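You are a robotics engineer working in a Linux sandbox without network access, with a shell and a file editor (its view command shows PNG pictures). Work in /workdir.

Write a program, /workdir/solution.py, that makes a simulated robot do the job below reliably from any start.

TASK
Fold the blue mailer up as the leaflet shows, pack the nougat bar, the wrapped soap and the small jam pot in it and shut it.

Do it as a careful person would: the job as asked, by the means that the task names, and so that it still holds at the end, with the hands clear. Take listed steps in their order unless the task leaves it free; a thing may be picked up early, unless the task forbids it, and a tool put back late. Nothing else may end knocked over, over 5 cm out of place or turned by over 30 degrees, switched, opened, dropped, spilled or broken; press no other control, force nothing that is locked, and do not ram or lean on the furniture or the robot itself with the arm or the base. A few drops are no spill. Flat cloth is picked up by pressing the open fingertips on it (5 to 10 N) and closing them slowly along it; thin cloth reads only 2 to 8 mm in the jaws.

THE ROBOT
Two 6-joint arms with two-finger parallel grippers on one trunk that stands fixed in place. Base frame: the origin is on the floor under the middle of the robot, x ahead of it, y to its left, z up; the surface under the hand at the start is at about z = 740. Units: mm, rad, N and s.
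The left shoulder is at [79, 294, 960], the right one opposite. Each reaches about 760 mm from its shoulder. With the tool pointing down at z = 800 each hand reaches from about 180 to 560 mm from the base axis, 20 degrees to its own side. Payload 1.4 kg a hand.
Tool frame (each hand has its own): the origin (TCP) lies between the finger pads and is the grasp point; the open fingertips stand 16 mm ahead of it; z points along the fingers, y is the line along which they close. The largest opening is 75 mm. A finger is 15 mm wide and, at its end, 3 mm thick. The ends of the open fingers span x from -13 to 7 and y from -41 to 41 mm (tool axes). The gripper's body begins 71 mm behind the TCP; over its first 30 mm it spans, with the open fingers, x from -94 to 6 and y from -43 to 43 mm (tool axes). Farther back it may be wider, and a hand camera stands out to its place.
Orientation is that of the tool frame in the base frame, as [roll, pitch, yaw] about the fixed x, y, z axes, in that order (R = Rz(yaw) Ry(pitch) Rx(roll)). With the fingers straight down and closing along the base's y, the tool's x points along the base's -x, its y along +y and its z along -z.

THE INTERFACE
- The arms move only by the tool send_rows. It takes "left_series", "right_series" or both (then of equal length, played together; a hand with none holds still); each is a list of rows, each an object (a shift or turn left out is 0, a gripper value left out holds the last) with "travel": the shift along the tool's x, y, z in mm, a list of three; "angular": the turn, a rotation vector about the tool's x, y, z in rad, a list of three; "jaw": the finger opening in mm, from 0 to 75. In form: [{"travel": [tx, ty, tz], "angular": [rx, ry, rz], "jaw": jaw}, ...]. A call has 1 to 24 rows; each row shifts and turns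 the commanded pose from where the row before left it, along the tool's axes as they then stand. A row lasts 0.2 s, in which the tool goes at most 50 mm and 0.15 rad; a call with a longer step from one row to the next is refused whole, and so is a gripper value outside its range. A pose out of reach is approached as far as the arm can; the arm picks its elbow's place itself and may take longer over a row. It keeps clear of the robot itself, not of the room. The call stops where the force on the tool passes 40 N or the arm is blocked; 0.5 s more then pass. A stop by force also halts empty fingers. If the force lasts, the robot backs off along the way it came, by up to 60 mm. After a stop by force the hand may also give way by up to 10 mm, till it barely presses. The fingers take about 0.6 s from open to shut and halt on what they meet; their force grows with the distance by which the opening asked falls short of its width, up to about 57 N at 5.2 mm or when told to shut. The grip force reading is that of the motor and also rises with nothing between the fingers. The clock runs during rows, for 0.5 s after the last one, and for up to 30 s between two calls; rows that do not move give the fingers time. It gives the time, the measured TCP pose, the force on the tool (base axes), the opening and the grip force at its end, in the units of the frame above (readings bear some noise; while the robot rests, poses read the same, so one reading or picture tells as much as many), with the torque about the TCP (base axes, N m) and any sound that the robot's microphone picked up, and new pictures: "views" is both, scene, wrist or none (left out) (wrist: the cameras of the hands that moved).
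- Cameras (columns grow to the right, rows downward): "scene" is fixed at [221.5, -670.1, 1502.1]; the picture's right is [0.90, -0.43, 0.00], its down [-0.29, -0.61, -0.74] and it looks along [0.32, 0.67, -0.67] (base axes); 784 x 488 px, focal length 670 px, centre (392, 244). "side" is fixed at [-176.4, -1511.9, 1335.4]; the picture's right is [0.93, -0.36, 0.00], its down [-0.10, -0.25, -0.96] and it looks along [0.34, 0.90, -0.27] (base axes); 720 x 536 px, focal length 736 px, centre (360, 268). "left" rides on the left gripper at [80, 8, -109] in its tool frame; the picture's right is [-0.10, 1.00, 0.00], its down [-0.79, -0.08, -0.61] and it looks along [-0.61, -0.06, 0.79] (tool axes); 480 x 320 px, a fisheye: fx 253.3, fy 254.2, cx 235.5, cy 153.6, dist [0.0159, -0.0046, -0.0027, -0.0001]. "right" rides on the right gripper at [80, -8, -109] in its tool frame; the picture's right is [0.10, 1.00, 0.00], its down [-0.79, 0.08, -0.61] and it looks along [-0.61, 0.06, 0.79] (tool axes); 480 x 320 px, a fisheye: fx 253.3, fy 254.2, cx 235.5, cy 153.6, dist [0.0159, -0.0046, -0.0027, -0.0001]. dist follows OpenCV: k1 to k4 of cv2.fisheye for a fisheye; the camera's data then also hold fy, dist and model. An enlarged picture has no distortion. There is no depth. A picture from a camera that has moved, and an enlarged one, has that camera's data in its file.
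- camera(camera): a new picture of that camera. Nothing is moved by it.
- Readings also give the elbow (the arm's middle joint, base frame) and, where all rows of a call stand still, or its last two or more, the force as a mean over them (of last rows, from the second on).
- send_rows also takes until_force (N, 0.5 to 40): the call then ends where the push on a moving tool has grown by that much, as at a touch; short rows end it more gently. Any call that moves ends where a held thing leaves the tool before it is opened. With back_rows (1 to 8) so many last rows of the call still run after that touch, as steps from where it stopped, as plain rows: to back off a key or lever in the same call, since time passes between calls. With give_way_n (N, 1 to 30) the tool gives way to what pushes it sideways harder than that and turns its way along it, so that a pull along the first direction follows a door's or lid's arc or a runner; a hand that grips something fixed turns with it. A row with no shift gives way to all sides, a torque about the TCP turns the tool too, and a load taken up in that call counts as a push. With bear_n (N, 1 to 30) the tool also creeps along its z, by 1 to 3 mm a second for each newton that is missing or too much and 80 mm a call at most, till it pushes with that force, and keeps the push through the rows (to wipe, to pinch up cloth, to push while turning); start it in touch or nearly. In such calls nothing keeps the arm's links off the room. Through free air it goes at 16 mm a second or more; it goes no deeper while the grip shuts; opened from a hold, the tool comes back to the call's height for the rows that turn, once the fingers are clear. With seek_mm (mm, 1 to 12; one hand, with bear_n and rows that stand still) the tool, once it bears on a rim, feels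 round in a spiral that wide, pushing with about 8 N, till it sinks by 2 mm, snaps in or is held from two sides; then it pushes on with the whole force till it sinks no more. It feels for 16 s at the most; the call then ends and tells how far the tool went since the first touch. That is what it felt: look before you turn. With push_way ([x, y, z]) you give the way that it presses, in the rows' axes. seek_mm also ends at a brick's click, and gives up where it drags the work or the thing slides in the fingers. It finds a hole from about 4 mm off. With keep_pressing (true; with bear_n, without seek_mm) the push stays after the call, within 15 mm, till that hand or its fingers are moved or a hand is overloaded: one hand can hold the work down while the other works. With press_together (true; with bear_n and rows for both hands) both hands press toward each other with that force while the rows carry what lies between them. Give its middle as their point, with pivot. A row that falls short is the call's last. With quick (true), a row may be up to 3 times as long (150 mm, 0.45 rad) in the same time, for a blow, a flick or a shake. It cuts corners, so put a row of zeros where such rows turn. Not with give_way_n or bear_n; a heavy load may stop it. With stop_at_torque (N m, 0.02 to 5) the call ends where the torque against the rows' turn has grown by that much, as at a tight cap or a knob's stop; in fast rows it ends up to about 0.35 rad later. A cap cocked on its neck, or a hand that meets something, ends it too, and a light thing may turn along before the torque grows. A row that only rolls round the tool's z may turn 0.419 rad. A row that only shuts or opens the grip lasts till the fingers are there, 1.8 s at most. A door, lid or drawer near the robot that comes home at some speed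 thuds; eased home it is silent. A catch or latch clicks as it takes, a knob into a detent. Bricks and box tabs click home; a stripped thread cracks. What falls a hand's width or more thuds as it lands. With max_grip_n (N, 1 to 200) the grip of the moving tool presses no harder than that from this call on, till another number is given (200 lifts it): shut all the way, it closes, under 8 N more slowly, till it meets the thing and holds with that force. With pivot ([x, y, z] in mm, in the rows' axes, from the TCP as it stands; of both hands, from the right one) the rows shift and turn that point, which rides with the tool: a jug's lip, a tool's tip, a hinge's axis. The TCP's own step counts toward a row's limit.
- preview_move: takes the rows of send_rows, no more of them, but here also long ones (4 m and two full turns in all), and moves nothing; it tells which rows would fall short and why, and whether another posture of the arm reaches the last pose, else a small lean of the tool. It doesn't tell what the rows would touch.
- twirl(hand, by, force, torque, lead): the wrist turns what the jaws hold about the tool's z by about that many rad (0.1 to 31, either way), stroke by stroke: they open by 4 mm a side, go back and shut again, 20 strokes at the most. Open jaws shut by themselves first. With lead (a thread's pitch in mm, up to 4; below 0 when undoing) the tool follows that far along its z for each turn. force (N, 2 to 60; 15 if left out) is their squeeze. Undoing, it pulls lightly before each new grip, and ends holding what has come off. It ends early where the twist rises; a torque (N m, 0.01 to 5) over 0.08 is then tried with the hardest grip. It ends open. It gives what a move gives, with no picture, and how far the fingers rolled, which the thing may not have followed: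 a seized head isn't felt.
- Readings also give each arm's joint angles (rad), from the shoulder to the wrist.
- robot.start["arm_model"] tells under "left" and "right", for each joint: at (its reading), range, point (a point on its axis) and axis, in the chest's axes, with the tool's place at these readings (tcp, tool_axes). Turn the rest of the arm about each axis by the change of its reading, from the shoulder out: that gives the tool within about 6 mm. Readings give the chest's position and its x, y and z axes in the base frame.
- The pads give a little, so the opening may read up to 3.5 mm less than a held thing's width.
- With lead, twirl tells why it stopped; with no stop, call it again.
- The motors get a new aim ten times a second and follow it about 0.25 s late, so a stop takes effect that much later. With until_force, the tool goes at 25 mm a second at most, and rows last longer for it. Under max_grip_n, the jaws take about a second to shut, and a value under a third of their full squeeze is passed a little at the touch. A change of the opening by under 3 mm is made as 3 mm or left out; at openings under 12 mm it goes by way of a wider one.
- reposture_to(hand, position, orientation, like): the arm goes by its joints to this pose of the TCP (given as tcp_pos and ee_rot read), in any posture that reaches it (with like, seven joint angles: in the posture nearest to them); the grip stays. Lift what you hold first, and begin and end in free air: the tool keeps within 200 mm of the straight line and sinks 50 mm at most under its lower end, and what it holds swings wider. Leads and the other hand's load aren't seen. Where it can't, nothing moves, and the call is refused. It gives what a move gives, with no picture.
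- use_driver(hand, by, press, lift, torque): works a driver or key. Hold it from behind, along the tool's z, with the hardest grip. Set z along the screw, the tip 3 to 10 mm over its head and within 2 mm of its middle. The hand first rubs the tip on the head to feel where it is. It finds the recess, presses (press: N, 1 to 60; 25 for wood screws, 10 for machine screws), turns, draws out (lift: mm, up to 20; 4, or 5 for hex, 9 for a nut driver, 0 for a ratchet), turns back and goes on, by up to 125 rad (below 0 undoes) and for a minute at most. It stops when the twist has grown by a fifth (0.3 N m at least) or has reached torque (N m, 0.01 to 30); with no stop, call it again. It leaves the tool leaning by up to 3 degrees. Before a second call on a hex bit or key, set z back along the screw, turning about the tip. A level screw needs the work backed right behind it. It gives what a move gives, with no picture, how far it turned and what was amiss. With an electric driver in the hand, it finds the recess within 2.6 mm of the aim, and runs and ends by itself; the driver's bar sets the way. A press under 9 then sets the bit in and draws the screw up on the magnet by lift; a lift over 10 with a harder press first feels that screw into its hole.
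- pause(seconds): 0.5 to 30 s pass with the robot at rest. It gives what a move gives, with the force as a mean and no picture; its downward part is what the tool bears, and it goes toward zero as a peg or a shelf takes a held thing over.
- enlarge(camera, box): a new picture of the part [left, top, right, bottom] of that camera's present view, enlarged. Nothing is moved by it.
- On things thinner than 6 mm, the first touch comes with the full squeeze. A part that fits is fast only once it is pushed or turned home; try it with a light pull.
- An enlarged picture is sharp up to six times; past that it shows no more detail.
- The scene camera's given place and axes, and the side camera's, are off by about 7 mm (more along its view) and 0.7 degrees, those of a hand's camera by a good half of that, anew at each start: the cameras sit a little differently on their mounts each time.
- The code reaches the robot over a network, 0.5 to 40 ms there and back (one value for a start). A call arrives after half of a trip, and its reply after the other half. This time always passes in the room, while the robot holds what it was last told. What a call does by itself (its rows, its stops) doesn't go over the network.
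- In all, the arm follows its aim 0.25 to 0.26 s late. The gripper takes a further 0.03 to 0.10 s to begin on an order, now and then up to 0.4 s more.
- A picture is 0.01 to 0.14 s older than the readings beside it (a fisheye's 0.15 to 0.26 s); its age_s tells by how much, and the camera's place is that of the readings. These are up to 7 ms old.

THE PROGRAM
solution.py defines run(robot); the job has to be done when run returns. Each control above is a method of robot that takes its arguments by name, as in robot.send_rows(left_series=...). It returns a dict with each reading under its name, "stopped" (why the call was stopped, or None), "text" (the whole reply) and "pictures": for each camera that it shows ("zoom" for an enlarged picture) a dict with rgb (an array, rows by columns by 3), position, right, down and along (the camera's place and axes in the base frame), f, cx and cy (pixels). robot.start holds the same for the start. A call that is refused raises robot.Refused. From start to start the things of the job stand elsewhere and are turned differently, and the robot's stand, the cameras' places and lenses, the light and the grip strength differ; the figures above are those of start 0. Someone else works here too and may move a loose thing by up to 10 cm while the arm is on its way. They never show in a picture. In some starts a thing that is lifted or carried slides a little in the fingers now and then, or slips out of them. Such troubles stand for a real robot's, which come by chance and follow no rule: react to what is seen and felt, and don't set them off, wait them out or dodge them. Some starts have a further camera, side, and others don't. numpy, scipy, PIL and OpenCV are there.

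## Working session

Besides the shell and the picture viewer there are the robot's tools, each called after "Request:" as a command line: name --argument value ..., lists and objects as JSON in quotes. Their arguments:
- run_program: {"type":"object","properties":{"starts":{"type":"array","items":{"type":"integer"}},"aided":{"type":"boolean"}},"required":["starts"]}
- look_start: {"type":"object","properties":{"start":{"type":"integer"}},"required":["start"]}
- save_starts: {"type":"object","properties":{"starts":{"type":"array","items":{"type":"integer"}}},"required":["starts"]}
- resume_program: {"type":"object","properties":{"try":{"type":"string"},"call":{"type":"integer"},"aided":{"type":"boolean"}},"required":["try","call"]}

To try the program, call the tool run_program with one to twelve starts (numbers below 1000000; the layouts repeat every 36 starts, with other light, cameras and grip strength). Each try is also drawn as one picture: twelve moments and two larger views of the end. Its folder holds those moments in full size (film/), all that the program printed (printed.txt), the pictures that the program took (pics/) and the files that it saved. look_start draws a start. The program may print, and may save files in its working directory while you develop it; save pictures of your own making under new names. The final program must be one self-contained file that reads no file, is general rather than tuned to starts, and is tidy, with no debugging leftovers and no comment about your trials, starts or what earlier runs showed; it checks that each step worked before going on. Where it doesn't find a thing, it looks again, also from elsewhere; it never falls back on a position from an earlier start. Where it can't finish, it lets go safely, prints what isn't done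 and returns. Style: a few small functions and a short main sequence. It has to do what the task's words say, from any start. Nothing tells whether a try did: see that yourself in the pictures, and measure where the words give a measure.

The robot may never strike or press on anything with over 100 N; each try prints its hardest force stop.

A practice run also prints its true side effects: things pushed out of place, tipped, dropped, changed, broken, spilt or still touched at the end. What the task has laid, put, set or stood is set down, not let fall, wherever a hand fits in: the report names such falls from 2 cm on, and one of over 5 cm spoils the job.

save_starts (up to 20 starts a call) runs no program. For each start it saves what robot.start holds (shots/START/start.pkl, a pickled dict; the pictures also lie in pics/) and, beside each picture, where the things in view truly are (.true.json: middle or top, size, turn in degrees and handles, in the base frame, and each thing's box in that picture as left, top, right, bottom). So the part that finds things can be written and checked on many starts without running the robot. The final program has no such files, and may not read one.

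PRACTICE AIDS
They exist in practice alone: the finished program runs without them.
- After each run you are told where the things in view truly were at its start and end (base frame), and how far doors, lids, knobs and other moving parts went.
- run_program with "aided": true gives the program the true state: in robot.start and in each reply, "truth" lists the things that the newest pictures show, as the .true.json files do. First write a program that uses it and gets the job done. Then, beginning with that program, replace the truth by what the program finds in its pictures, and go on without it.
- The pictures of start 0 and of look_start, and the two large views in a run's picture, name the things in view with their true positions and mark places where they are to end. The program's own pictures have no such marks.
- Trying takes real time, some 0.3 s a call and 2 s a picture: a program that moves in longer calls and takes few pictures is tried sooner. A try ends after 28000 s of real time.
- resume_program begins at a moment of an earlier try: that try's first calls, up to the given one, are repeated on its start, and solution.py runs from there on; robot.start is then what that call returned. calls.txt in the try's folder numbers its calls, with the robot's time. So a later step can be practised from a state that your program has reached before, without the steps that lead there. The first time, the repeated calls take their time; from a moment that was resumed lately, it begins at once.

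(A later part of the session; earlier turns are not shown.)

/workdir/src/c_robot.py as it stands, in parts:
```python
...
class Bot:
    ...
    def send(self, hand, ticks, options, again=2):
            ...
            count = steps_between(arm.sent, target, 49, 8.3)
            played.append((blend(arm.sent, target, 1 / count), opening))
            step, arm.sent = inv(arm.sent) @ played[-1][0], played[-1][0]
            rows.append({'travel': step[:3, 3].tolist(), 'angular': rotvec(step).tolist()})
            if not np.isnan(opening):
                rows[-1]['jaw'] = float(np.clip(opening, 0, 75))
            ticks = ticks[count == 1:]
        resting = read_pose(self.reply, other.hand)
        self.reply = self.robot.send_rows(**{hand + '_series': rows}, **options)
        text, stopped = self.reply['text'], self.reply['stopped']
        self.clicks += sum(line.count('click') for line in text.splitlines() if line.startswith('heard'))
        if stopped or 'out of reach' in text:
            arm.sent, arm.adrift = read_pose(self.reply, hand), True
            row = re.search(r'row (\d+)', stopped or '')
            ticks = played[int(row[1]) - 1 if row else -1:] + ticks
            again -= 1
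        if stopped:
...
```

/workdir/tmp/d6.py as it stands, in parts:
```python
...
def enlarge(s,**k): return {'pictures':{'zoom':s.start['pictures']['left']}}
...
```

```bash
cd /workdir; cat src/f_close.py; tail -75 runs/121_start406/calls.txt | tr '\n' ';' | sed 's/send_rows/R/g'; ls runs/121_start406/pics | grep png | tail -22 | tr '\n' ' '; ls runs/121_start406/film
```

```text
# ---------------------------------------------------------------- the lid

def wing_path(side):
    """One finger backs the lid while the other sweeps the wing round; gives poses and openings."""
    pitch, height = (15, 35) if side > 0 else (35, 45)
    lid, axes = panel('lid', back=90), rot(Z, -side * pitch) @ facing(-side * V, -U)
    way = ((-22, 150, 30), (-14, 114, 30), (20, 114, 44), (37, 104, 56), (40, 87, 58), (33, 68, 50), (21, 55, 36),
           (10, 49, 20), (4, 48, 9))
    return ([lid @ tool_at(axes, (117.7 + height, side * v, off), fingertip(np.sign(axes[2, 1]), width))
             for off, v, width in way], [width for *_, width in way])


def leave_wing(bot, hand):
    path, widths = wing_path(SIDE[hand])
    bot.move(hand, *path[-2:3:-1], shift(0, SIDE[hand] * 45) @ path[4], shift(0, SIDE[hand] * 70, 70) @ path[4],
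             jaw=widths[-2:3:-1] + [widths[4]] * 2)
    bot.folds[hand + ' wing'] = 97


def squeeze_wing(bot, hand):
    """Overbends the wing so that it stays turned in; ends with wing and lid between the fingers."""
    path, widths = wing_path(SIDE[hand])
    for _ in range(3):
        bot.move(hand, shift(-20, SIDE[hand] * 40, 50) @ path[0], jaw=widths[0], max_grip_n=200)
        bot.look(hand, {'lid': 2})
        bot.move(hand, path[0])
        bot.move(hand, *path[1:], jaw=widths[1:], step=15)
        shut(bot, hand)
        if grips(bot, hand, *TWO_CARDS):
            bot.folds[hand + ' wing'] = 172
            return
        bot.move(hand, path[-1], path[-2], shift(0, SIDE[hand] * 110) @ path[-2], jaw=24, step=15)
    raise Stuck(f'the {hand} wing was not folded')


def on_tuck(lid, tuck, along, slant, width=None):
    """The near fingertip on the tuck flap and, unless the width is given, the far one on the lid."""
    frames = panel_frames({'back': 90, 'lid': lid, 'tuck': tuck})
    touch = apply(inv(frames['lid']) @ frames['tuck'], (227.5 + along, -20, -CARD / 2))
    width = width or (touch[2] + CARD / 2) / cos(slant)
    return frames['lid'] @ tool_at(rot(V, slant) @ facing(-U, -V), touch, fingertip(1, width)), width


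def on_lid(lid, along, slant, width):
    return panel('lid', back=90, lid=lid) @ tool_at(rot(V, slant) @ facing(-U, -V), (117.7 + along, -20, -CARD / 2),
                                                    fingertip(-1, width))


def fold_tuck(bot):
    """While the left hand holds the lid, the right pushes the tuck flap over and keeps it between its fingers."""
    start = on_tuck(0, -20, 40, -15, 46)[0]
    bot.move(RIGHT, shift(0, -110) @ start, start, jaw=46)
    for way, towards, force in ((((0, 43, -15), (20, 43, -15), (40, 43, -15)), 25, 7),
                                (((55, 43, -12), (70, 42, -10)), 60, 7), (((85, 39, -7), (100, 35, -3)), 90, 7)):
        bot.move(RIGHT, *[on_tuck(0, *stage, 46)[0] for stage in way], step=10,
                 push=-force * vec(cos(towards), 0, sin(towards)))
    held, width = on_tuck(0, 118, 33, 0)
    bot.move(RIGHT, on_tuck(0, 110, 34, 0, 38)[0], held, jaw=(38, width), push=-5 * Z)


def lower_lid(bot):
    """Brings the lid down with the tuck flap bent in, lets the flap go inside the front wall and pushes on."""
    for way, push in ((((12, 10, 34), (25, 24, 36), (40, 39, 36)), -5 * Z),
                      (((52, 40, 36), (59, 40, 36), (65, 40, 36)), U - 5 * Z)):
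        poses, widths = zip(*[on_tuck(lid, 120, along, slant) for lid, slant, along in way])
        bot.move(RIGHT, *poses, jaw=widths, step=10, push=push, max_grip_n=10)
    way = (68, 55, 52), (74, 66, 62), (82, 75, 70), (90, 85, 70)
    bot.press(RIGHT, *[on_lid(lid, 65, slant, width) for lid, slant, width in way], jaw=[w for *_, w in way], step=6,
              push=-7 * Z, max_grip_n=200)
    bot.folds.update({'lid': 88, 'tuck': 90})


def press_lid(bot):
    """Presses the lid until it is felt to go home and is seen from the side to stay down."""
    home = on_lid(90, 65, 85, 70)
    for force in 13, 16, 19:
        bot.move(RIGHT, home, home, step=5, push=-force * Z)
        went_home = bot.measured(RIGHT)[2, 3] < bot.arms[RIGHT].goal[2, 3] + 3
        bot.move(RIGHT, up(70) @ home, tool_at(leaning(90, 10), (0, -150, 135)), step=20)
        if went_home and bot.look(RIGHT, {'lid': 8}) and bot.folds['lid'] > 82:
            return
        bot.move(RIGHT, up(70) @ home, up(25) @ home)
    raise Stuck('the lid does not stay down')


def shut_mailer(bot):
    """Steps 6 and 7 of the leaflet."""
    bot.park(LEFT)
    bot.move(RIGHT, shift(-20, -20) @ astride(-1, 130), jaw=26)
    bot.look(RIGHT, {'lid': 2})
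    hold_side(bot, RIGHT)
    carry(bot, RIGHT, on_table(bot.box[0, 3], -80, 0))
    squeeze_wing(bot, LEFT)
    release_side(bot, RIGHT, (-10, -90, 100))
    bot.go(LEFT, push=-8 * Z)
    squeeze_wing(bot, RIGHT)
    leave_wing(bot, RIGHT)
    fold_tuck(bot)
    leave_wing(bot, LEFT)
    lower_lid(bot)
    press_lid(bot)


308 521.1 s R;309 522.1 s pause;310 522.1 s camera;311 524.7 s R;312 525.7 s pause;313 525.8 s camera;314 528.3 s R;315 529.4 s pause;316 529.4 s camera;317 531.6 s R;318 535.2 s R;319 536.6 s R;320 538.3 s R;321 539.3 s R;322 540.3 s pause;323 540.4 s camera;324 543.0 s R;325 545.3 s R;326 546.7 s R;327 548.3 s R;328 551.2 s R;329 554.4 s R;330 556.0 s R;331 556.7 s reposture_to;332 557.8 s pause;333 557.8 s camera;334 559.6 s R;335 561.0 s R;336 563.4 s R;337 564.3 s R;338 568.5 s R;339 569.5 s pause;340 569.6 s camera;341 570.8 s R;342 574.1 s R;343 575.2 s R;344 577.6 s R;345 578.6 s R;346 582.0 s R;347 583.0 s pause;348 583.0 s camera;349 584.2 s R;350 587.4 s R;351 588.6 s R;352 591.0 s R;353 593.9 s R;354 595.7 s R;355 597.1 s R;356 598.4 s R;357 599.7 s R;358 602.1 s R;359 605.2 s R;360 606.8 s R;361 609.0 s R;362 610.1 s R;363 613.1 s R;364 614.1 s pause;365 614.2 s camera;366 616.4 s R;367 618.2 s R;368 621.2 s R;369 622.3 s pause;370 622.3 s camera;371 624.5 s R;372 626.3 s R;373 629.3 s R;374 630.3 s pause;375 630.3 s camera;376 632.6 s R;377 634.3 s R;378 636.1 s R;379 636.8 s R;380 641.0 s R;381 641.8 s R;382 645.6 s R;279_left.png 283_left.png 286_left.png 289_left.png 296_left.png 305_left.png 313_left.png 321_left.png 333_left.png 336_left.png 340_left.png 343_left.png 351_left.png 355_left.png 358_left.png 365_left.png 376_right.png 383_left.png 391_right.png 409_right.png 415_right.png 420_right.png 00_0s.png
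01_22s.png
02_47s.png
03_78s.png
04_107s.png
05_141s.png
06_209s.png
07_261s.png
08_324s.png
09_425s.png
10_525s.png
11_646s.png
```

View /workdir/runs/121_start406/film.png

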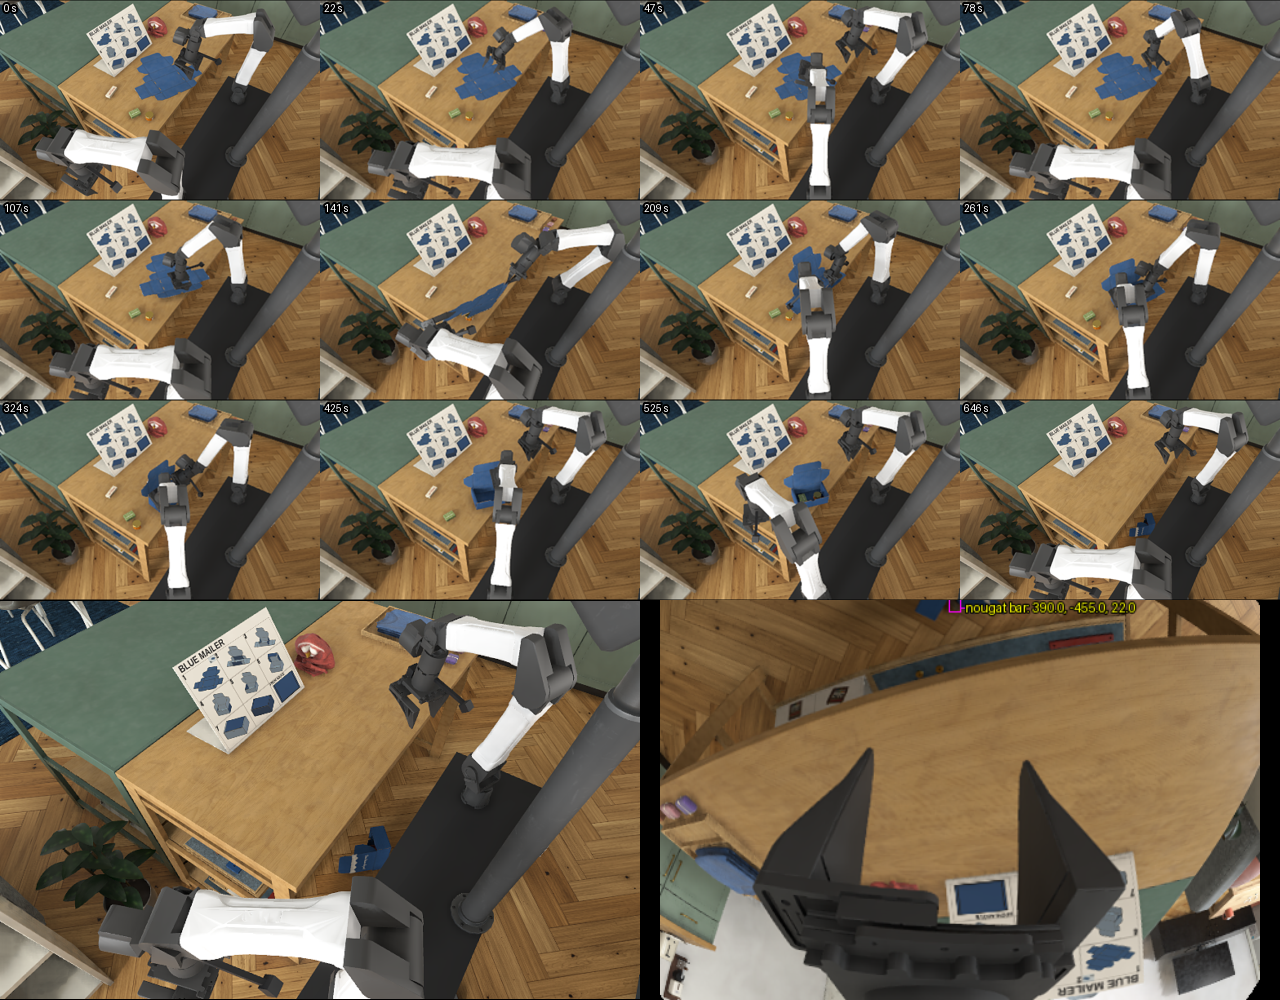

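```bash
cd /workdir && python3 - <<'E'
import cv2,numpy as np
n=['365_left','376_right','383_left','391_right','409_right','415_right']
im=[cv2.putText(np.uint8(255*(cv2.imread(f'runs/121_start406/pics/{k}.png')/255)**.8),k,(5,20),0,.6,(0,255,255),2) for k in n]
cv2.imwrite('tmp/a.png',np.vstack([np.hstack(im[:3]),np.hstack(im[3:])]))
E
grep -n "^def carry" -B32 -A22 src/d_fold.py
```

```text
395-    for grip in 9, 12, 6, 9, 12:
396-        if bot.clicks < 2:
397-            with suppress(Blocked):
398-                bot.move(hand, palm(14), jaw=12, step=4, max_grip_n=200)
399-                sink(2.5, 3, 14)
400-                creep(2, jaw=0, max_grip_n=grip)
401-                sink(1.5, -9, 27, jaw=0, max_grip_n=grip)
402-            bot.move(hand, palm(14), palm(20), palm(26), jaw=14, max_grip_n=200)
403-    if not bot.clicks:
404-        raise Stuck(f'the tabs of the {hand} wall did not click')
405-    bot.move(hand, astride(side, 26), jaw=18, turn=5)
406-
407-
408-def hold_side(bot, hand):
409-    side = SIDE[hand]
410-    bot.move(hand, *[astride(side, height) for height in (80, 78, 55, 39)], jaw=26)
411-    bot.move(hand, *[astride(side, height) for height in (38, 37.5, 37)], jaw=0)
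412-    if not grips(bot, hand, *DOUBLE_WALL):
413-        raise Stuck(f'the {hand} wall was not caught')
414-
415-
416-def release_side(bot, hand, away):
417-    grip = bot.aim(hand)
418-    bot.move(hand, up(1) @ grip, up(2) @ grip, up(3) @ grip, shift(-10, 0, 70) @ grip, shift(*away) @ grip, jaw=28)
419-
420-
421-def release_front(bot):
422-    grip = bot.aim(RIGHT)
423-    bot.go(RIGHT, jaw=40)
424-    bot.move(RIGHT, grip @ up(-50), shift(0, -60, 40) @ grip @ up(-50))
425-
426-
427:def carry(bot, hand, place, height=6):
428-    """The hand that holds the box takes it there."""
429-    grip = bot.aim(hand)
430-    bot.move(hand, up(height) @ grip, inv(bot.box) @ place @ up(height) @ grip, step=25, turn=5)
431-    bot.box = place
432-    bot.press(hand, grip, push=-6 * Z)
433-
434-
435-def fold_tray(bot):
436-    """Steps 2 to 5 of the leaflet. The left wall clamps the ears until the right one is locked."""
437-    x = 395 + np.clip(bot.box[0, 3] - 450, 0, 15)
438-    grip = take_front_wall(bot)
439-    crease_walls(bot, grip, on_table(x, -280, -12))
440-    hold_front(bot)
441-    fold_ears(bot, LEFT)
442-    bot.move(LEFT, shift(0, 130, 30) @ bot.aim(LEFT))
443-    carry(bot, RIGHT, on_table(x - 10, -175, -25), 4)
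444-    stroke_back_wall(bot)
445-    raise_side(bot, LEFT, about(-150 * V, U, 15))
446-    squeeze_side(bot, LEFT)
447-    release_front(bot)
448-    carry(bot, LEFT, on_table(x + 5, -175, -10))
449-    fold_ears(bot, RIGHT)
```

View /workdir/tmp/a.png

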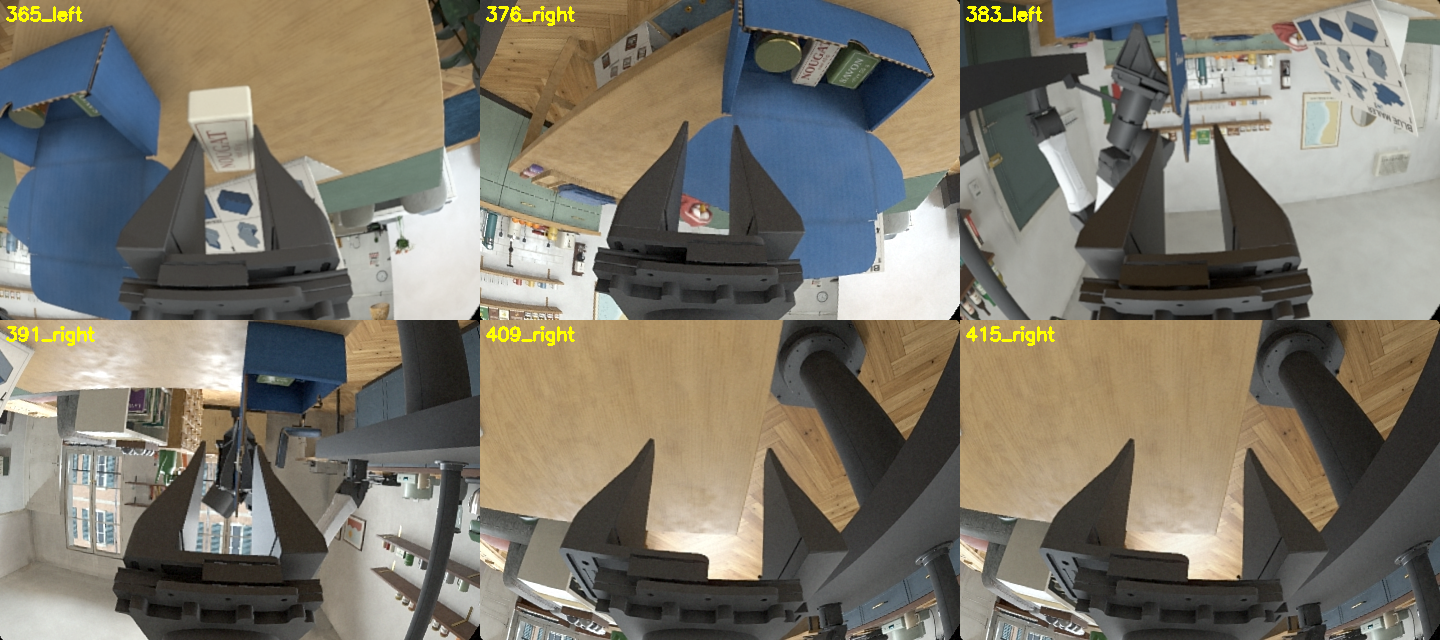

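```bash
cd /workdir && cat tmp/probe.py; cat > solution.py <<'E'
import numpy as np, cv2
def run(robot):
    s=robot.start
    for h in ('left','right'): print(h,s[h+'_tcp_pos'],s[h+'_contact_force'],s[h+'_grip_width'])
    r=robot.camera(camera='scene'); c=r['pictures']['scene']
    P=np.array([400,-85,800.])-c['position']; z=P@c['along']; u,v=c['cx']+c['f']*P@c['right']/z,c['cy']+c['f']*P@c['down']/z
    k=170*c['f']/z; H,W=c['rgb'].shape[:2]
    r2=robot.enlarge(camera='scene',box=[max(0,int(u-k*W/H)),max(0,int(v-k)),min(W,int(u+k*W/H)),min(H,int(v+k))])
    cv2.imwrite('zoom.png',r2['pictures']['zoom']['rgb'][...,::-1])
    T={}
    for cam in ('left','right'):
        x=robot.camera(camera=cam); cv2.imwrite(cam+'_now.png',x['pictures'][cam]['rgb'][...,::-1]); T.update({t['name']:t for t in x['truth']})
    T.update({t['name']:t for t in r['truth']})
    print('; '.join(f"{n[-14:]} {t.get('now',t.get('centre'))} {t.get('tilt','') if 'now' not in t else ''} {t.get('yaw','') if 'now' not in t else ''}" for n,t in T.items()))
E
cp solution.py tmp/probe2.py
```

```text
import cv2
def run(robot):
    s=robot.start
    print(s['text'][:1500])
    r=robot.camera(camera='left')
    cv2.imwrite('l.png',cv2.resize(r['pictures']['left']['rgb'][...,::-1],None,fx=2,fy=2))
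    T={t['name']:t for t in r.get('truth',[])}
    r=robot.camera(camera='right')
    cv2.imwrite('r.png',cv2.resize(r['pictures']['right']['rgb'][...,::-1],None,fx=2,fy=2))
    T.update({t['name']:t for t in r.get('truth',[])})
    r=robot.camera(camera='scene')
    cv2.imwrite('sc.png',cv2.resize(r['pictures']['scene']['rgb'][...,::-1],None,fx=2,fy=2))
    T.update({t['name']:t for t in r.get('truth',[])})
    for n,t in T.items(): print(n,t.get('now'),t.get('centre'),t.get('yaw'),t.get('tilt'))
```

Request:
resume_program --try "121_start406" --call 357 --aided true

```text
start 406: the program ran to its end; ended at 600 s after 4 calls; force stops 0; side effects: gift mailer lid is still touched; gift mailer left dust is still touched; gift mailer flap is still touched; picture: runs/122_start406/film.png
truly, at the start (base frame, mm): blue mailer middle [474.0, -308.0, 741.0], turned -117.0 degrees; nougat bar middle [711.0, -30.0, 748.0], turned 100.0 degrees; blue mailer inside top [478.0, -310.0, 743.0], turned -117.0 degrees; wrapped soap middle [497.0, 14.0, 750.0], turned 66.0 degrees; small jam pot middle [417.0, -14.0, 755.0], turned -51.0 degrees; blue mailer front wall middle [397.0, -269.0, 741.0], turned to 0.0 degrees (shut 90.0, open 0.0); blue mailer right front ear middle [346.0, -373.0, 741.0], turned to -0.0 degrees (shut 90.0, open 0.0); blue mailer left front ear middle [449.0, -167.0, 741.0], turned to -0.0 degrees (shut 90.0, open 0.0); blue mailer right outer wall middle [418.0, -419.0, 741.0], turned to -0.0 degrees (shut 90.0, open 0.0); blue mailer right wall top middle [403.0, -449.0, 741.0], turned to 0.0 degrees (shut 90.0, open 0.0); blue mailer left outer wall middle [530.0, -198.0, 741.0], turned to -0.0 degrees (shut 90.0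, open 0.0); blue mailer right inner wall middle [388.0, -479.0, 741.0], turned to 0.0 degrees (shut 90.0, open 0.0); blue mailer left wall top middle [545.0, -168.0, 741.0], turned to 0.0 degrees (shut 90.0, open 0.0); blue mailer back wall middle [552.0, -348.0, 741.0], turned to -0.0 degrees (shut 90.0, open 0.0); blue mailer right back ear middle [499.0, -450.0, 741.0], turned to 0.0 degrees (shut 90.0, open 0.0); blue mailer left inner wall middle [560.0, -138.0, 741.0], turned to 0.0 degrees (shut 90.0, open 0.0)
truly, at the end (base frame, mm): blue mailer middle [392.0, -82.0, 741.0], turned -92.0 degrees; nougat bar middle [395.0, -82.0, 751.0], turned 177.0 degrees; blue mailer inside top [396.0, -82.0, 743.0], turned -92.0 degrees; wrapped soap middle [397.0, -36.0, 753.0], turned 175.0 degrees; small jam pot middle [386.0, -130.0, 758.0], turned 17.0 degrees; blue mailer left lid wing middle [440.0, -23.0, 857.0], turned to 172.0 degrees (shut 90.0, open 0.0); blue mailer tuck flap middle [424.0, -82.0, 936.0], turned to 18.6 degrees (shut 90.0, open 0.0); blue mailer lid middle [441.0, -83.0, 857.0], turned to 5.2 degrees (shut 90.0, open 0.0); blue mailer left wall top middle [395.0, 9.0, 803.0], turned to 80.3 degrees (shut 90.0, open 0.0); blue mailer left back ear middle [426.0, 8.0, 770.0], turned to 89.5 degrees (shut 90.0, open 0.0); blue mailer left inner wall middle [395.0, 5.0, 774.0], turned to 99.0 degrees (shut 90.0, open 0.0); blue mailer left outer wall middle [395.0, 12.0, 772.0], turned to 89.6 degrees (shut 90.0, open 0.0); blue mailer back wall middle [448.0, -83.0, 772.0], turned to 91.3 degrees (shut 90.0, open 0.0); blue mailer right lid wing middle [417.0, -163.0, 855.0], turned to 93.0 degrees (shut 90.0, open 0.0); blue mailer left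 front ear middle [363.0, 10.0, 771.0], turned to 89.5 degrees (shut 90.0, open 0.0); blue mailer front wall middle [336.0, -80.0, 772.0], turned to 89.4 degrees (shut 90.0, open 0.0)
truly, parts that move: blue mailer front wall turns from 90 (shut) to 0 (open) degrees: 0 at the start, 0 to 138.7 on the way, 89.4 at the end; blue mailer right front ear turns from 90 (shut) to 0 (open) degrees: -0 at the start, -3.2 to 172 on the way, 90 at the end; blue mailer left front ear turns from 90 (shut) to 0 (open) degrees: -0 at the start, -3.1 to 166.1 on the way, 89.5 at the end; blue mailer right outer wall turns from 90 (shut) to 0 (open) degrees: -0 at the start, -1.4 to 90.4 on the way, 90.4 at the end; blue mailer right wall top turns from 90 (shut) to 0 (open) degrees: 0 at the start, 0 to 98.8 on the way, 81.1 at the end; blue mailer left outer wall turns from 90 (shut) to 0 (open) degrees: -0 at the start, -5.1 to 90.4 on the way, 89.6 at the end; blue mailer right inner wall turns from 90 (shut) to 0 (open) degrees: 0 at the start, 0 to 109.4 on the way, 98.2 at the end; blue mailer left wall top turns from 90 (shut) to 0 (open) degrees: 0 at the start, -1.1 to 80.4 on the way, 80.3 at the end
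left [451.1, -32.2, 835.7] [-0.3, 0.5, 5.8] 8.4
right [459.6, -111.3, 911.3] [8.8, 2.7, 7.3] 30.2
blue mailer [392.0, -82.0, 741.0] 0 -92.0; nougat bar [395.0, -82.0, 751.0] 0 177.0;  mailer inside None  -92.0; wrapped soap [397.0, -36.0, 753.0] 0 175.0; small jam pot [386.0, -130.0, 758.0] 0 17.0;  left lid wing 172.0  ; iler tuck flap 18.5  ; lue mailer lid 5.2  ;  left wall top 80.3  ;  left back ear 89.5  ; eft inner wall 99.0  ; eft outer wall 89.6  ; iler back wall 91.3  ; right lid wing 93.0  ; left front ear 89.5  ; ler front wall 89.4
```

```bash
cd /workdir && python3 - <<'E'
import cv2,numpy as np
d='runs/122_start406/'
z=cv2.imread(d+'zoom.png'); z=cv2.resize(z,(int(z.shape[1]*640/z.shape[0]),640))
g=lambda p:np.uint8(255*(p/255)**.75)
cv2.imwrite('tmp/a.png',g(np.hstack([z,np.vstack([cv2.imread(d+'left_now.png'),cv2.imread(d+'right_now.png')])])))
E
grep -E "squeeze_wing|leave_wing|fold_tuck|lower_lid|press_lid" runs/118_start399/log.txt | cut -c1-220
```

```text
327 l 520 squeeze_wing to 74,190,146 e 0,1,0 F -6,-3,1 w 30.2 g0 | rwt=77 riw=103 fw=89 bw=89 lwt=81 [407,-83,0] y-1 t0
  LOOK 17 l squeeze_wing n=58/109 d [-0. -0. -3. -1.  0.  0.] box 405,-80,-0.9 l=2.2(-0.2) | 407,-83,0] y-1 t0
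330 l 522 squeeze_wing to 93,150,96 e -0,-0,2 F -2,-0,3 w 30.2 g0 | rwt=77 riw=103 fw=89 bw=89 lwt=81 [407,-83,0] y-1 t0
331 l 525 squeeze_wing to 57,48,96 e -4,1,-0 F -6,3,1 w 9.9 g0 | llw=170 rwt=77 riw=103 lwt=81 liw=98 [406,-82,0] y0 t0
332 l 527 squeeze_wing to 57,48,96 e -4,1,-0 F -1,2,2 w 6.6 g51 | llw=172 rwt=77 riw=103 lwt=81 liw=98 [406,-82,0] y0 t0
335 r 534 squeeze_wing to 74,-190,156 e -1,1,-2 F 3,-1,-0 w 30.7 g0 | llw=172 lwt=81 liw=98 bw=90 fw=89 [406,-83,0] y0 t0
  LOOK 18 r squeeze_wing n=122/196 d [ 2.  0.  5.  0. -2.  0.] box 405,-82,0.5 l=2.2(-0.6) | 406,-83,0] y0 t0
338 r 536 squeeze_wing to 93,-150,106 e 0,0,-2 F -6,2,1 w 30.7 g0 | llw=172 lwt=81 liw=98 bw=90 [406,-83,0] y0 t0
339 r 540 squeeze_wing to 57,-48,106 e -1,-6,-5 F -3,-6,1 w 9.1 g1 | rlw=168 llw=172 lwt=81 rwt=76 liw=98 bw=90 riw=103 [408,-83,1] y1 t0
340 r 541 squeeze_wing to 57,-48,106 e -0,-6,-5 F -3,-7,0 w 5.8 g38 | rlw=172 llw=172 lwt=81 rwt=76 liw=98 bw=90 riw=103 [408,-82,1] y1 t0
341 r 543 leave_wing to 45,-157,176 e 0,3,-3 F -2,1,-2 w 58.1 g0 | llw=172 lwt=81 liw=98 bw=90 rlw=94 fw=89 [407,-82,0] y0 t0
SAVED fold_tuck at call 341
342 r 546 fold_tuck to 94,-20,214 e 0,1,-2 F -7,-5,-4 w 46.1 g0 | llw=172 lwt=81 liw=98 bw=90 rlw=94 fw=89 [407,-82,0] y0 t0
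343 r 548 fold_tuck to 52,-20,211 e -1,2,-6 F 9,1,3 w 45.6 g0 | llw=172 tf=35 lwt=81 liw=98 bw=90 rlw=94 fw=89 [405,-84,0] y-1 t0
344 r 549 fold_tuck to 40,-20,191 e -1,2,-7 F -2,-4,2 w 45.8 g0 | llw=172 tf=74 lwt=81 liw=98 bw=90 rlw=94 fw=89 [405,-84,0] y-1 t0
345 r 550 fold_tuck to 45,-20,167 e -2,0,-6 F -5,-2,3 w 46.1 g0 | llw=172 tf=108 lwt=81 rlw=94 liw=98 bw=90 rwt=76 [405,-84,0] y-1 t0
346 r 552 fold_tuck to 42,-20,157 e -3,-1,-4 F 2,2,6 w 31.0 g0 | llw=172 tf=122 lwt=81 rlw=94 liw=98 bw=90 rwt=76 [406,-84,0] y-1 t0
347 l 554 leave_wing to 46,157,166 e -1,1,-1 F 5,2,-2 w 57.8 g0 | tf=122 rlw=94 llw=135 rwt=76 bw=90 lwt=81 riw=103 [406,-84,0] y-1 t0
SAVED lower_lid at call 347
348 r 557 lower_lid to -6,-20,112 e -5,-1,-3 F 2,2,6 w 41.0 g4 | tf=118 l=43 rlw=94 rwt=76 llw=125 fw=89 riw=103 bw=91 [406,-84,0] y-1 t0
349 r 559 lower_lid to -22,-20,81 e -4,-1,-7 F -4,-5,4 w 43.0 g3 | tf=102 l=72 fw=90 rlw=94 rwt=76 riw=103 llw=104 bw=91 [414,-85,0] y1 t0
350 r 561 lower_lid to -43,-20,59 e 4,2,-5 F -2,-2,5 w 69.6 g0 | fw=89 rlw=94 rwt=76 riw=103 llw=103 bw=91 [414,-85,0] y1 t0
351 r 562 press_lid to -43,-20,59 e 3,1,-6 F 1,2,14 w 69.6 g1 | fw=89 rlw=94 rwt=76 riw=103 llw=103 bw=91 [414,-85,0] y1 t0
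352 r 565 press_lid to -0,-150,135 e 1,1,-3 F -5,-0,-1 w 69.4 g0 | rwt=76 riw=103 rlw=94 lwt=81 liw=98 llw=103 [414,-85,0] y1 t0
  LOOK 19 r press_lid n=138/260 d [-1.  1.  5.  6. -0. -1.] box 410,-82,1.8 l=85.4(?) | 414,-85,0] y1 t0
```

View /workdir/tmp/a.png

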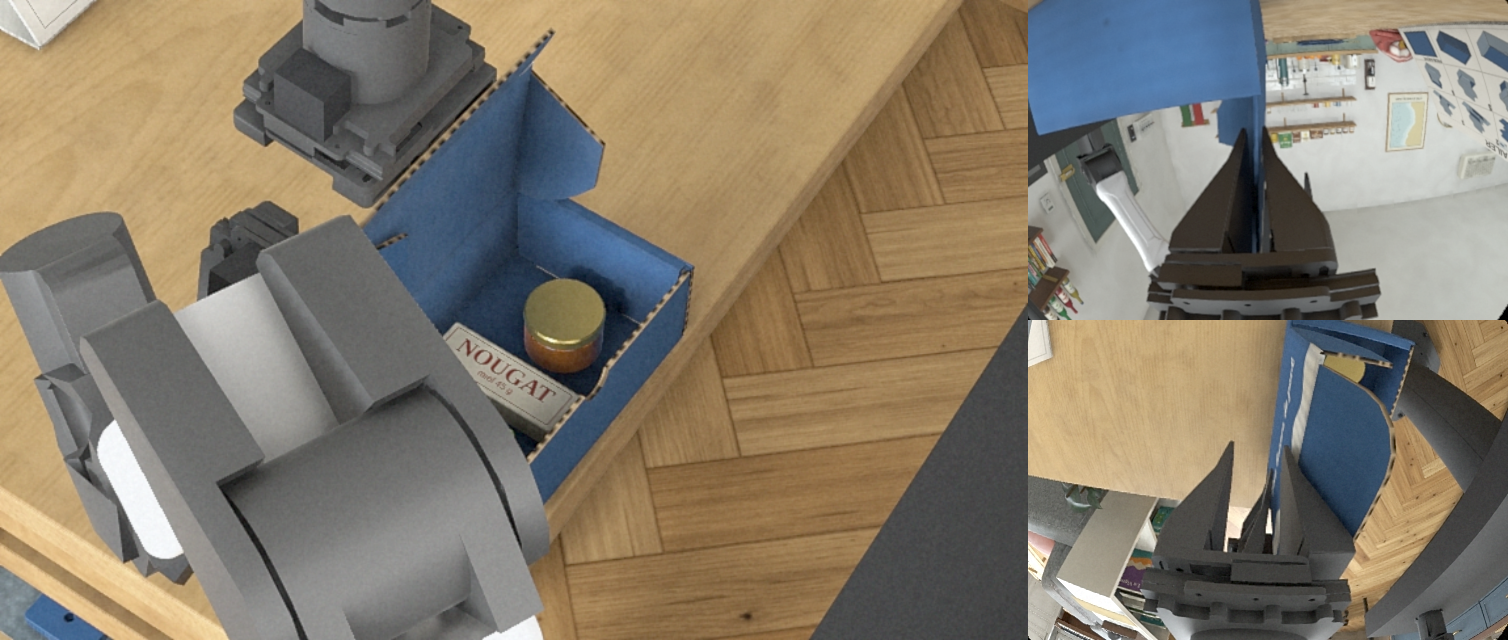

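Request:
resume_program --try "121_start406" --call 348 --aided true

```text
start 406: the program ran to its end; ended at 583 s after 4 calls; force stops 0; side effects: gift mailer lid is still touched; gift mailer left dust is still touched; picture: runs/123_start406/film.png
truly, at the start (base frame, mm): blue mailer middle [474.0, -308.0, 741.0], turned -117.0 degrees; nougat bar middle [711.0, -30.0, 748.0], turned 100.0 degrees; blue mailer inside top [478.0, -310.0, 743.0], turned -117.0 degrees; wrapped soap middle [497.0, 14.0, 750.0], turned 66.0 degrees; small jam pot middle [417.0, -14.0, 755.0], turned -51.0 degrees; blue mailer front wall middle [397.0, -269.0, 741.0], turned to 0.0 degrees (shut 90.0, open 0.0); blue mailer right front ear middle [346.0, -373.0, 741.0], turned to -0.0 degrees (shut 90.0, open 0.0); blue mailer left front ear middle [449.0, -167.0, 741.0], turned to -0.0 degrees (shut 90.0, open 0.0); blue mailer right outer wall middle [418.0, -419.0, 741.0], turned to -0.0 degrees (shut 90.0, open 0.0); blue mailer right wall top middle [403.0, -449.0, 741.0], turned to 0.0 degrees (shut 90.0, open 0.0); blue mailer left outer wall middle [530.0, -198.0, 741.0], turned to -0.0 degrees (shut 90.0, open 0.0); blue mailer right inner wall middle [388.0, -479.0, 741.0], turned to 0.0 degrees (shut 90.0, open 0.0); blue mailer left wall top middle [545.0, -168.0, 741.0], turned to 0.0 degrees (shut 90.0, open 0.0); blue mailer back wall middle [552.0, -348.0, 741.0], turned to -0.0 degrees (shut 90.0, open 0.0); blue mailer right back ear middle [499.0, -450.0, 741.0], turned to 0.0 degrees (shut 90.0, open 0.0); blue mailer left inner wall middle [560.0, -138.0, 741.0], turned to 0.0 degrees (shut 90.0, open 0.0)
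truly, at the end (base frame, mm): blue mailer middle [393.0, -82.0, 741.0], turned -89.0 degrees; nougat bar middle [397.0, -83.0, 751.0], turned 180.0 degrees; blue mailer inside top [397.0, -82.0, 743.0], turned -89.0 degrees; wrapped soap middle [397.0, -38.0, 753.0], turned 177.0 degrees; small jam pot middle [389.0, -131.0, 758.0], turned 20.0 degrees; blue mailer left lid wing middle [445.0, -22.0, 858.0], turned to 172.0 degrees (shut 90.0, open 0.0); blue mailer lid middle [449.0, -82.0, 857.0], turned to -0.1 degrees (shut 90.0, open 0.0); blue mailer left wall top middle [392.0, 8.0, 803.0], turned to 80.3 degrees (shut 90.0, open 0.0); blue mailer left back ear middle [424.0, 8.0, 770.0], turned to 89.5 degrees (shut 90.0, open 0.0); blue mailer left inner wall middle [392.0, 4.0, 774.0], turned to 98.9 degrees (shut 90.0, open 0.0); blue mailer back wall middle [449.0, -82.0, 772.0], turned to 90.4 degrees (shut 90.0, open 0.0); blue mailer left outer wall middle [392.0, 11.0, 772.0], turned to 89.6 degrees (shut 90.0, open 0.0); blue mailer right lid wing middle [450.0, -186.0, 858.0], turned to -0.2 degrees (shut 90.0, open 0.0); blue mailer left front ear middle [361.0, 7.0, 771.0], turned to 89.5 degrees (shut 90.0, open 0.0); blue mailer tuck flap middle [448.0, -82.0, 939.0], turned to 1.1 degrees (shut 90.0, open 0.0); blue mailer front wall middle [336.0, -83.0, 772.0], turned to 89.4 degrees (shut 90.0, open 0.0)
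truly, parts that move: blue mailer front wall turns from 90 (shut) to 0 (open) degrees: 0 at the start, 0 to 138.7 on the way, 89.4 at the end; blue mailer right front ear turns from 90 (shut) to 0 (open) degrees: -0 at the start, -3.2 to 172 on the way, 90 at the end; blue mailer left front ear turns from 90 (shut) to 0 (open) degrees: -0 at the start, -3.1 to 166.1 on the way, 89.5 at the end; blue mailer right outer wall turns from 90 (shut) to 0 (open) degrees: -0 at the start, -1.4 to 90.4 on the way, 90.4 at the end; blue mailer right wall top turns from 90 (shut) to 0 (open) degrees: 0 at the start, 0 to 98.8 on the way, 81 at the end; blue mailer left outer wall turns from 90 (shut) to 0 (open) degrees: -0 at the start, -5.1 to 90.4 on the way, 89.6 at the end; blue mailer right inner wall turns from 90 (shut) to 0 (open) degrees: 0 at the start, 0 to 109.4 on the way, 99.2 at the end; blue mailer left wall top turns from 90 (shut) to 0 (open) degrees: 0 at the start, -1.1 to 80.4 on the way, 80.3 at the end
left [453.2, -32.3, 837.5] [-0.9, 1.3, 9.3] 7.4
right [461.7, -284.8, 908.6] [-3.1, 1.9, 0.6] 30.7
blue mailer [393.0, -82.0, 741.0] 0 -89.0; nougat bar [397.0, -83.0, 751.0] 0 180.0;  mailer inside None  -89.0; wrapped soap [397.0, -38.0, 753.0] 0 177.0; small jam pot [389.0, -131.0, 758.0] 0 20.0;  left lid wing 172.0  ; lue mailer lid -0.1  ;  left wall top 80.3  ;  left back ear 89.5  ; eft inner wall 98.9  ; iler back wall 90.4  ; eft outer wall 89.6  ; right lid wing -0.2  ; left front ear 89.5  ; iler tuck flap 1.1  ; ler front wall 89.4
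```

Request:
resume_program --try "121_start406" --call 354 --aided true

```text
start 406: the program ran to its end; ended at 596 s after 4 calls; force stops 0; side effects: gift mailer lid is still touched; gift mailer flap is still touched; gift mailer left dust is still touched; picture: runs/124_start406/film.png
truly, at the start (base frame, mm): blue mailer middle [474.0, -308.0, 741.0], turned -117.0 degrees; nougat bar middle [711.0, -30.0, 748.0], turned 100.0 degrees; blue mailer inside top [478.0, -310.0, 743.0], turned -117.0 degrees; wrapped soap middle [497.0, 14.0, 750.0], turned 66.0 degrees; small jam pot middle [417.0, -14.0, 755.0], turned -51.0 degrees; blue mailer front wall middle [397.0, -269.0, 741.0], turned to 0.0 degrees (shut 90.0, open 0.0); blue mailer right front ear middle [346.0, -373.0, 741.0], turned to -0.0 degrees (shut 90.0, open 0.0); blue mailer left front ear middle [449.0, -167.0, 741.0], turned to -0.0 degrees (shut 90.0, open 0.0); blue mailer right outer wall middle [418.0, -419.0, 741.0], turned to -0.0 degrees (shut 90.0, open 0.0); blue mailer right wall top middle [403.0, -449.0, 741.0], turned to 0.0 degrees (shut 90.0, open 0.0); blue mailer left outer wall middle [530.0, -198.0, 741.0], turned to -0.0 degrees (shut 90.0, open 0.0); blue mailer right inner wall middle [388.0, -479.0, 741.0], turned to 0.0 degrees (shut 90.0, open 0.0); blue mailer left wall top middle [545.0, -168.0, 741.0], turned to 0.0 degrees (shut 90.0, open 0.0); blue mailer back wall middle [552.0, -348.0, 741.0], turned to -0.0 degrees (shut 90.0, open 0.0); blue mailer right back ear middle [499.0, -450.0, 741.0], turned to 0.0 degrees (shut 90.0, open 0.0); blue mailer left inner wall middle [560.0, -138.0, 741.0], turned to 0.0 degrees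 (shut 90.0, open 0.0)
truly, at the end (base frame, mm): blue mailer middle [393.0, -81.0, 741.0], turned -92.0 degrees; nougat bar middle [395.0, -81.0, 751.0], turned 177.0 degrees; blue mailer inside top [397.0, -81.0, 743.0], turned -92.0 degrees; wrapped soap middle [398.0, -36.0, 753.0], turned 175.0 degrees; small jam pot middle [386.0, -130.0, 758.0], turned 17.0 degrees; blue mailer left lid wing middle [440.0, -23.0, 857.0], turned to 172.0 degrees (shut 90.0, open 0.0); blue mailer tuck flap middle [423.0, -82.0, 935.0], turned to 21.1 degrees (shut 90.0, open 0.0); blue mailer lid middle [442.0, -83.0, 857.0], turned to 5.4 degrees (shut 90.0, open 0.0); blue mailer left wall top middle [396.0, 9.0, 803.0], turned to 80.3 degrees (shut 90.0, open 0.0); blue mailer left inner wall middle [396.0, 5.0, 774.0], turned to 99.0 degrees (shut 90.0, open 0.0); blue mailer left outer wall middle [396.0, 12.0, 772.0], turned to 89.6 degrees (shut 90.0, open 0.0); blue mailer back wall middle [449.0, -83.0, 772.0], turned to 91.3 degrees (shut 90.0, open 0.0); blue mailer left front ear middle [364.0, 10.0, 771.0], turned to 89.5 degrees (shut 90.0, open 0.0); blue mailer right lid wing middle [417.0, -163.0, 855.0], turned to 93.0 degrees (shut 90.0, open 0.0); blue mailer front wall middle [336.0, -80.0, 772.0], turned to 89.4 degrees (shut 90.0, open 0.0); blue mailer right wall top middle [390.0, -171.0, 803.0], turned to 81.1 degrees (shut 90.0, open 0.0)
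truly, parts that move: blue mailer front wall turns from 90 (shut) to 0 (open) degrees: 0 at the start, 0 to 89.4 on the way, 89.4 at the end; blue mailer right front ear turns from 90 (shut) to 0 (open) degrees: -0 at the start, -0 to -0 on the way, -0 at the end; blue mailer left front ear turns from 90 (shut) to 0 (open) degrees: -0 at the start, -0 to 89.5 on the way, 89.5 at the end; blue mailer right outer wall turns from 90 (shut) to 0 (open) degrees: -0 at the start, -0 to 89.6 on the way, 89.6 at the end; blue mailer right wall top turns from 90 (shut) to 0 (open) degrees: 0 at the start, 0 to 81.1 on the way, 81.1 at the end; blue mailer left outer wall turns from 90 (shut) to 0 (open) degrees: -0 at the start, -0 to 89.6 on the way, 89.6 at the end; blue mailer right inner wall turns from 90 (shut) to 0 (open) degrees: 0 at the start, 0 to 98.2 on the way, 98.2 at the end; blue mailer left wall top turns from 90 (shut) to 0 (open) degrees: 0 at the start, 0 to 80.3 on the way, 80.3 at the end
left [451.2, -32.1, 836.2] [-3.0, 1.7, 7.7] 8.5
right [447.0, -117.7, 956.0] [1.8, -4.6, 0.1] 45.2
blue mailer [394.0, -81.0, 742.0] 0 -91.0; nougat bar [396.0, -82.0, 751.0] 0 178.0;  mailer inside None  -91.0; wrapped soap [398.0, -36.0, 753.0] 0 175.0; small jam pot [387.0, -130.0, 758.0] 0 18.0;  left lid wing 172.0  ; iler tuck flap 23.9  ; lue mailer lid 5.5  ;  left wall top 80.3  ; eft inner wall 98.9  ; eft outer wall 89.6  ; iler back wall 91.2  ; left front ear 89.5  ; right lid wing 93.0  ; ler front wall 89.4  ; right wall top 81.1
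```

```bash
cd /workdir; cat > tmp/tuck.py <<'E'
import glob,re,numpy as np
rows=[]
for f in sorted(glob.glob('runs/*/log.txt')):
    n=int(f.split('/')[1][:3])
    if n<72: continue
    L=[l for l in open(f) if ' fold_tuck to ' in l]
    if len(L)!=5: continue
    r=[]
    for l in L:
        e=[float(x) for x in re.search(r' e (\S+)',l)[1].split(',')]; F=[float(x) for x in re.search(r' F (\S+)',l)[1].split(',')]
        tf=re.search(r'tf=(-?\d+)',l); li=re.search(r' l=(-?\d+)',l)
        r.append(e+[F[0],F[2],float(tf[1]) if tf else np.nan,float(li[1]) if li else 0])
    rows.append((f.split('/')[1],np.array(r)))
A=np.array([r for _,r in rows]); print(len(A))
np.set_printoptions(precision=0,suppress=True,linewidth=200)
for k in range(5):
    print('stage',k,'[eu ev ez Fu Fz tf lid]'); print(np.nanpercentile(A[:,k],[0,5,50,95,100],axis=0))
o=np.argsort(np.nan_to_num(A[:,1,5],nan=99))[:6]
for i in o: print(rows[i][0],*[f'{a[[0,2,5,6]]}' for a in A[i,1:]])
E
python3 tmp/tuck.py 2>/dev/null
```

```text
69
stage 0 [eu ev ez Fu Fz tf lid]
[[-3. -3. -6. -9. -4. nan  0.]
 [-2. -2. -2. -9. -4. nan  0.]
 [ 0.  1.  1. -7. -3. nan  0.]
 [ 2.  2.  2.  3.  2. nan  0.]
 [ 3.  4.  3.  9.  3. nan  0.]]
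stage 1 [eu ev ez Fu Fz tf lid]
[[ -7.  -4. -10.  -1.  -2.  20.   0.]
 [ -5.  -1.  -5.   4.   1.  24.   0.]
 [ -3.   0.  -3.   9.   4.  32.   0.]
 [ -1.   2.  -2.  10.   6.  35.   5.]
 [  2.   3.  -2.  12.   7.  41.   6.]]
stage 2 [eu ev ez Fu Fz tf lid]
[[-9. -3. -7. -4.  2. 61.  0.]
 [-7. -1. -6. -3.  2. 64.  0.]
 [-4.  1. -4.  2.  4. 69.  0.]
 [-1.  2. -3.  6.  5. 72.  5.]
 [ 1.  3. -2.  8.  6. 74.  6.]]
stage 3 [eu ev ez Fu Fz tf lid]
[[ -9.  -4.  -6.  -8.   1. 100.   0.]
 [ -8.  -2.  -6.  -7.   2. 100.   0.]
 [ -6.  -1.  -5.  -5.   3. 103.   0.]
 [ -3.   0.  -3.   0.   5. 106.   0.]
 [  0.   2.  -3.   5.   7. 109.   0.]]
stage 4 [eu ev ez Fu Fz tf lid]
[[ -6.  -4.  -4.  -7.   3. 112.   0.]
 [ -6.  -2.  -3.  -5.   3. 114.   0.]
 [ -4.  -1.  -1.   1.   6. 117.   0.]
 [ -2.   0.  -0.   4.   7. 122.   0.]
 [ -1.   1.   1.   6.   7. 126.   0.]]
076_start78 [-5. -2. 20.  6.] [-6. -4. 61.  6.] [ -4.  -4. 102.   0.] [ -3.  -1. 119.   0.]
084_start203 [-3. -2. 21.  5.] [-7. -4. 63.  5.] [ -6.  -5. 104.   0.] [ -5.  -0. 115.   0.]
090_start274 [-5. -3. 23.  6.] [-8. -5. 65.  6.] [ -7.  -5. 102.   0.] [ -5.  -2. 117.   0.]
078_start123 [-4. -3. 24.  5.] [-6. -4. 64.  5.] [ -5.  -4. 102.   0.] [ -3.  -1. 118.   0.]
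090_start267 [ 2. -5. 24.  0.] [ 1. -7. 69.  0.] [  0.  -5. 109.   0.] [ -1.  -4. 126.   0.]
084_start207 [-5. -3. 25.  4.] [-7. -5. 66.  4.] [ -7.  -5. 101.   0.] [ -5.  -2. 116.   0.]
```

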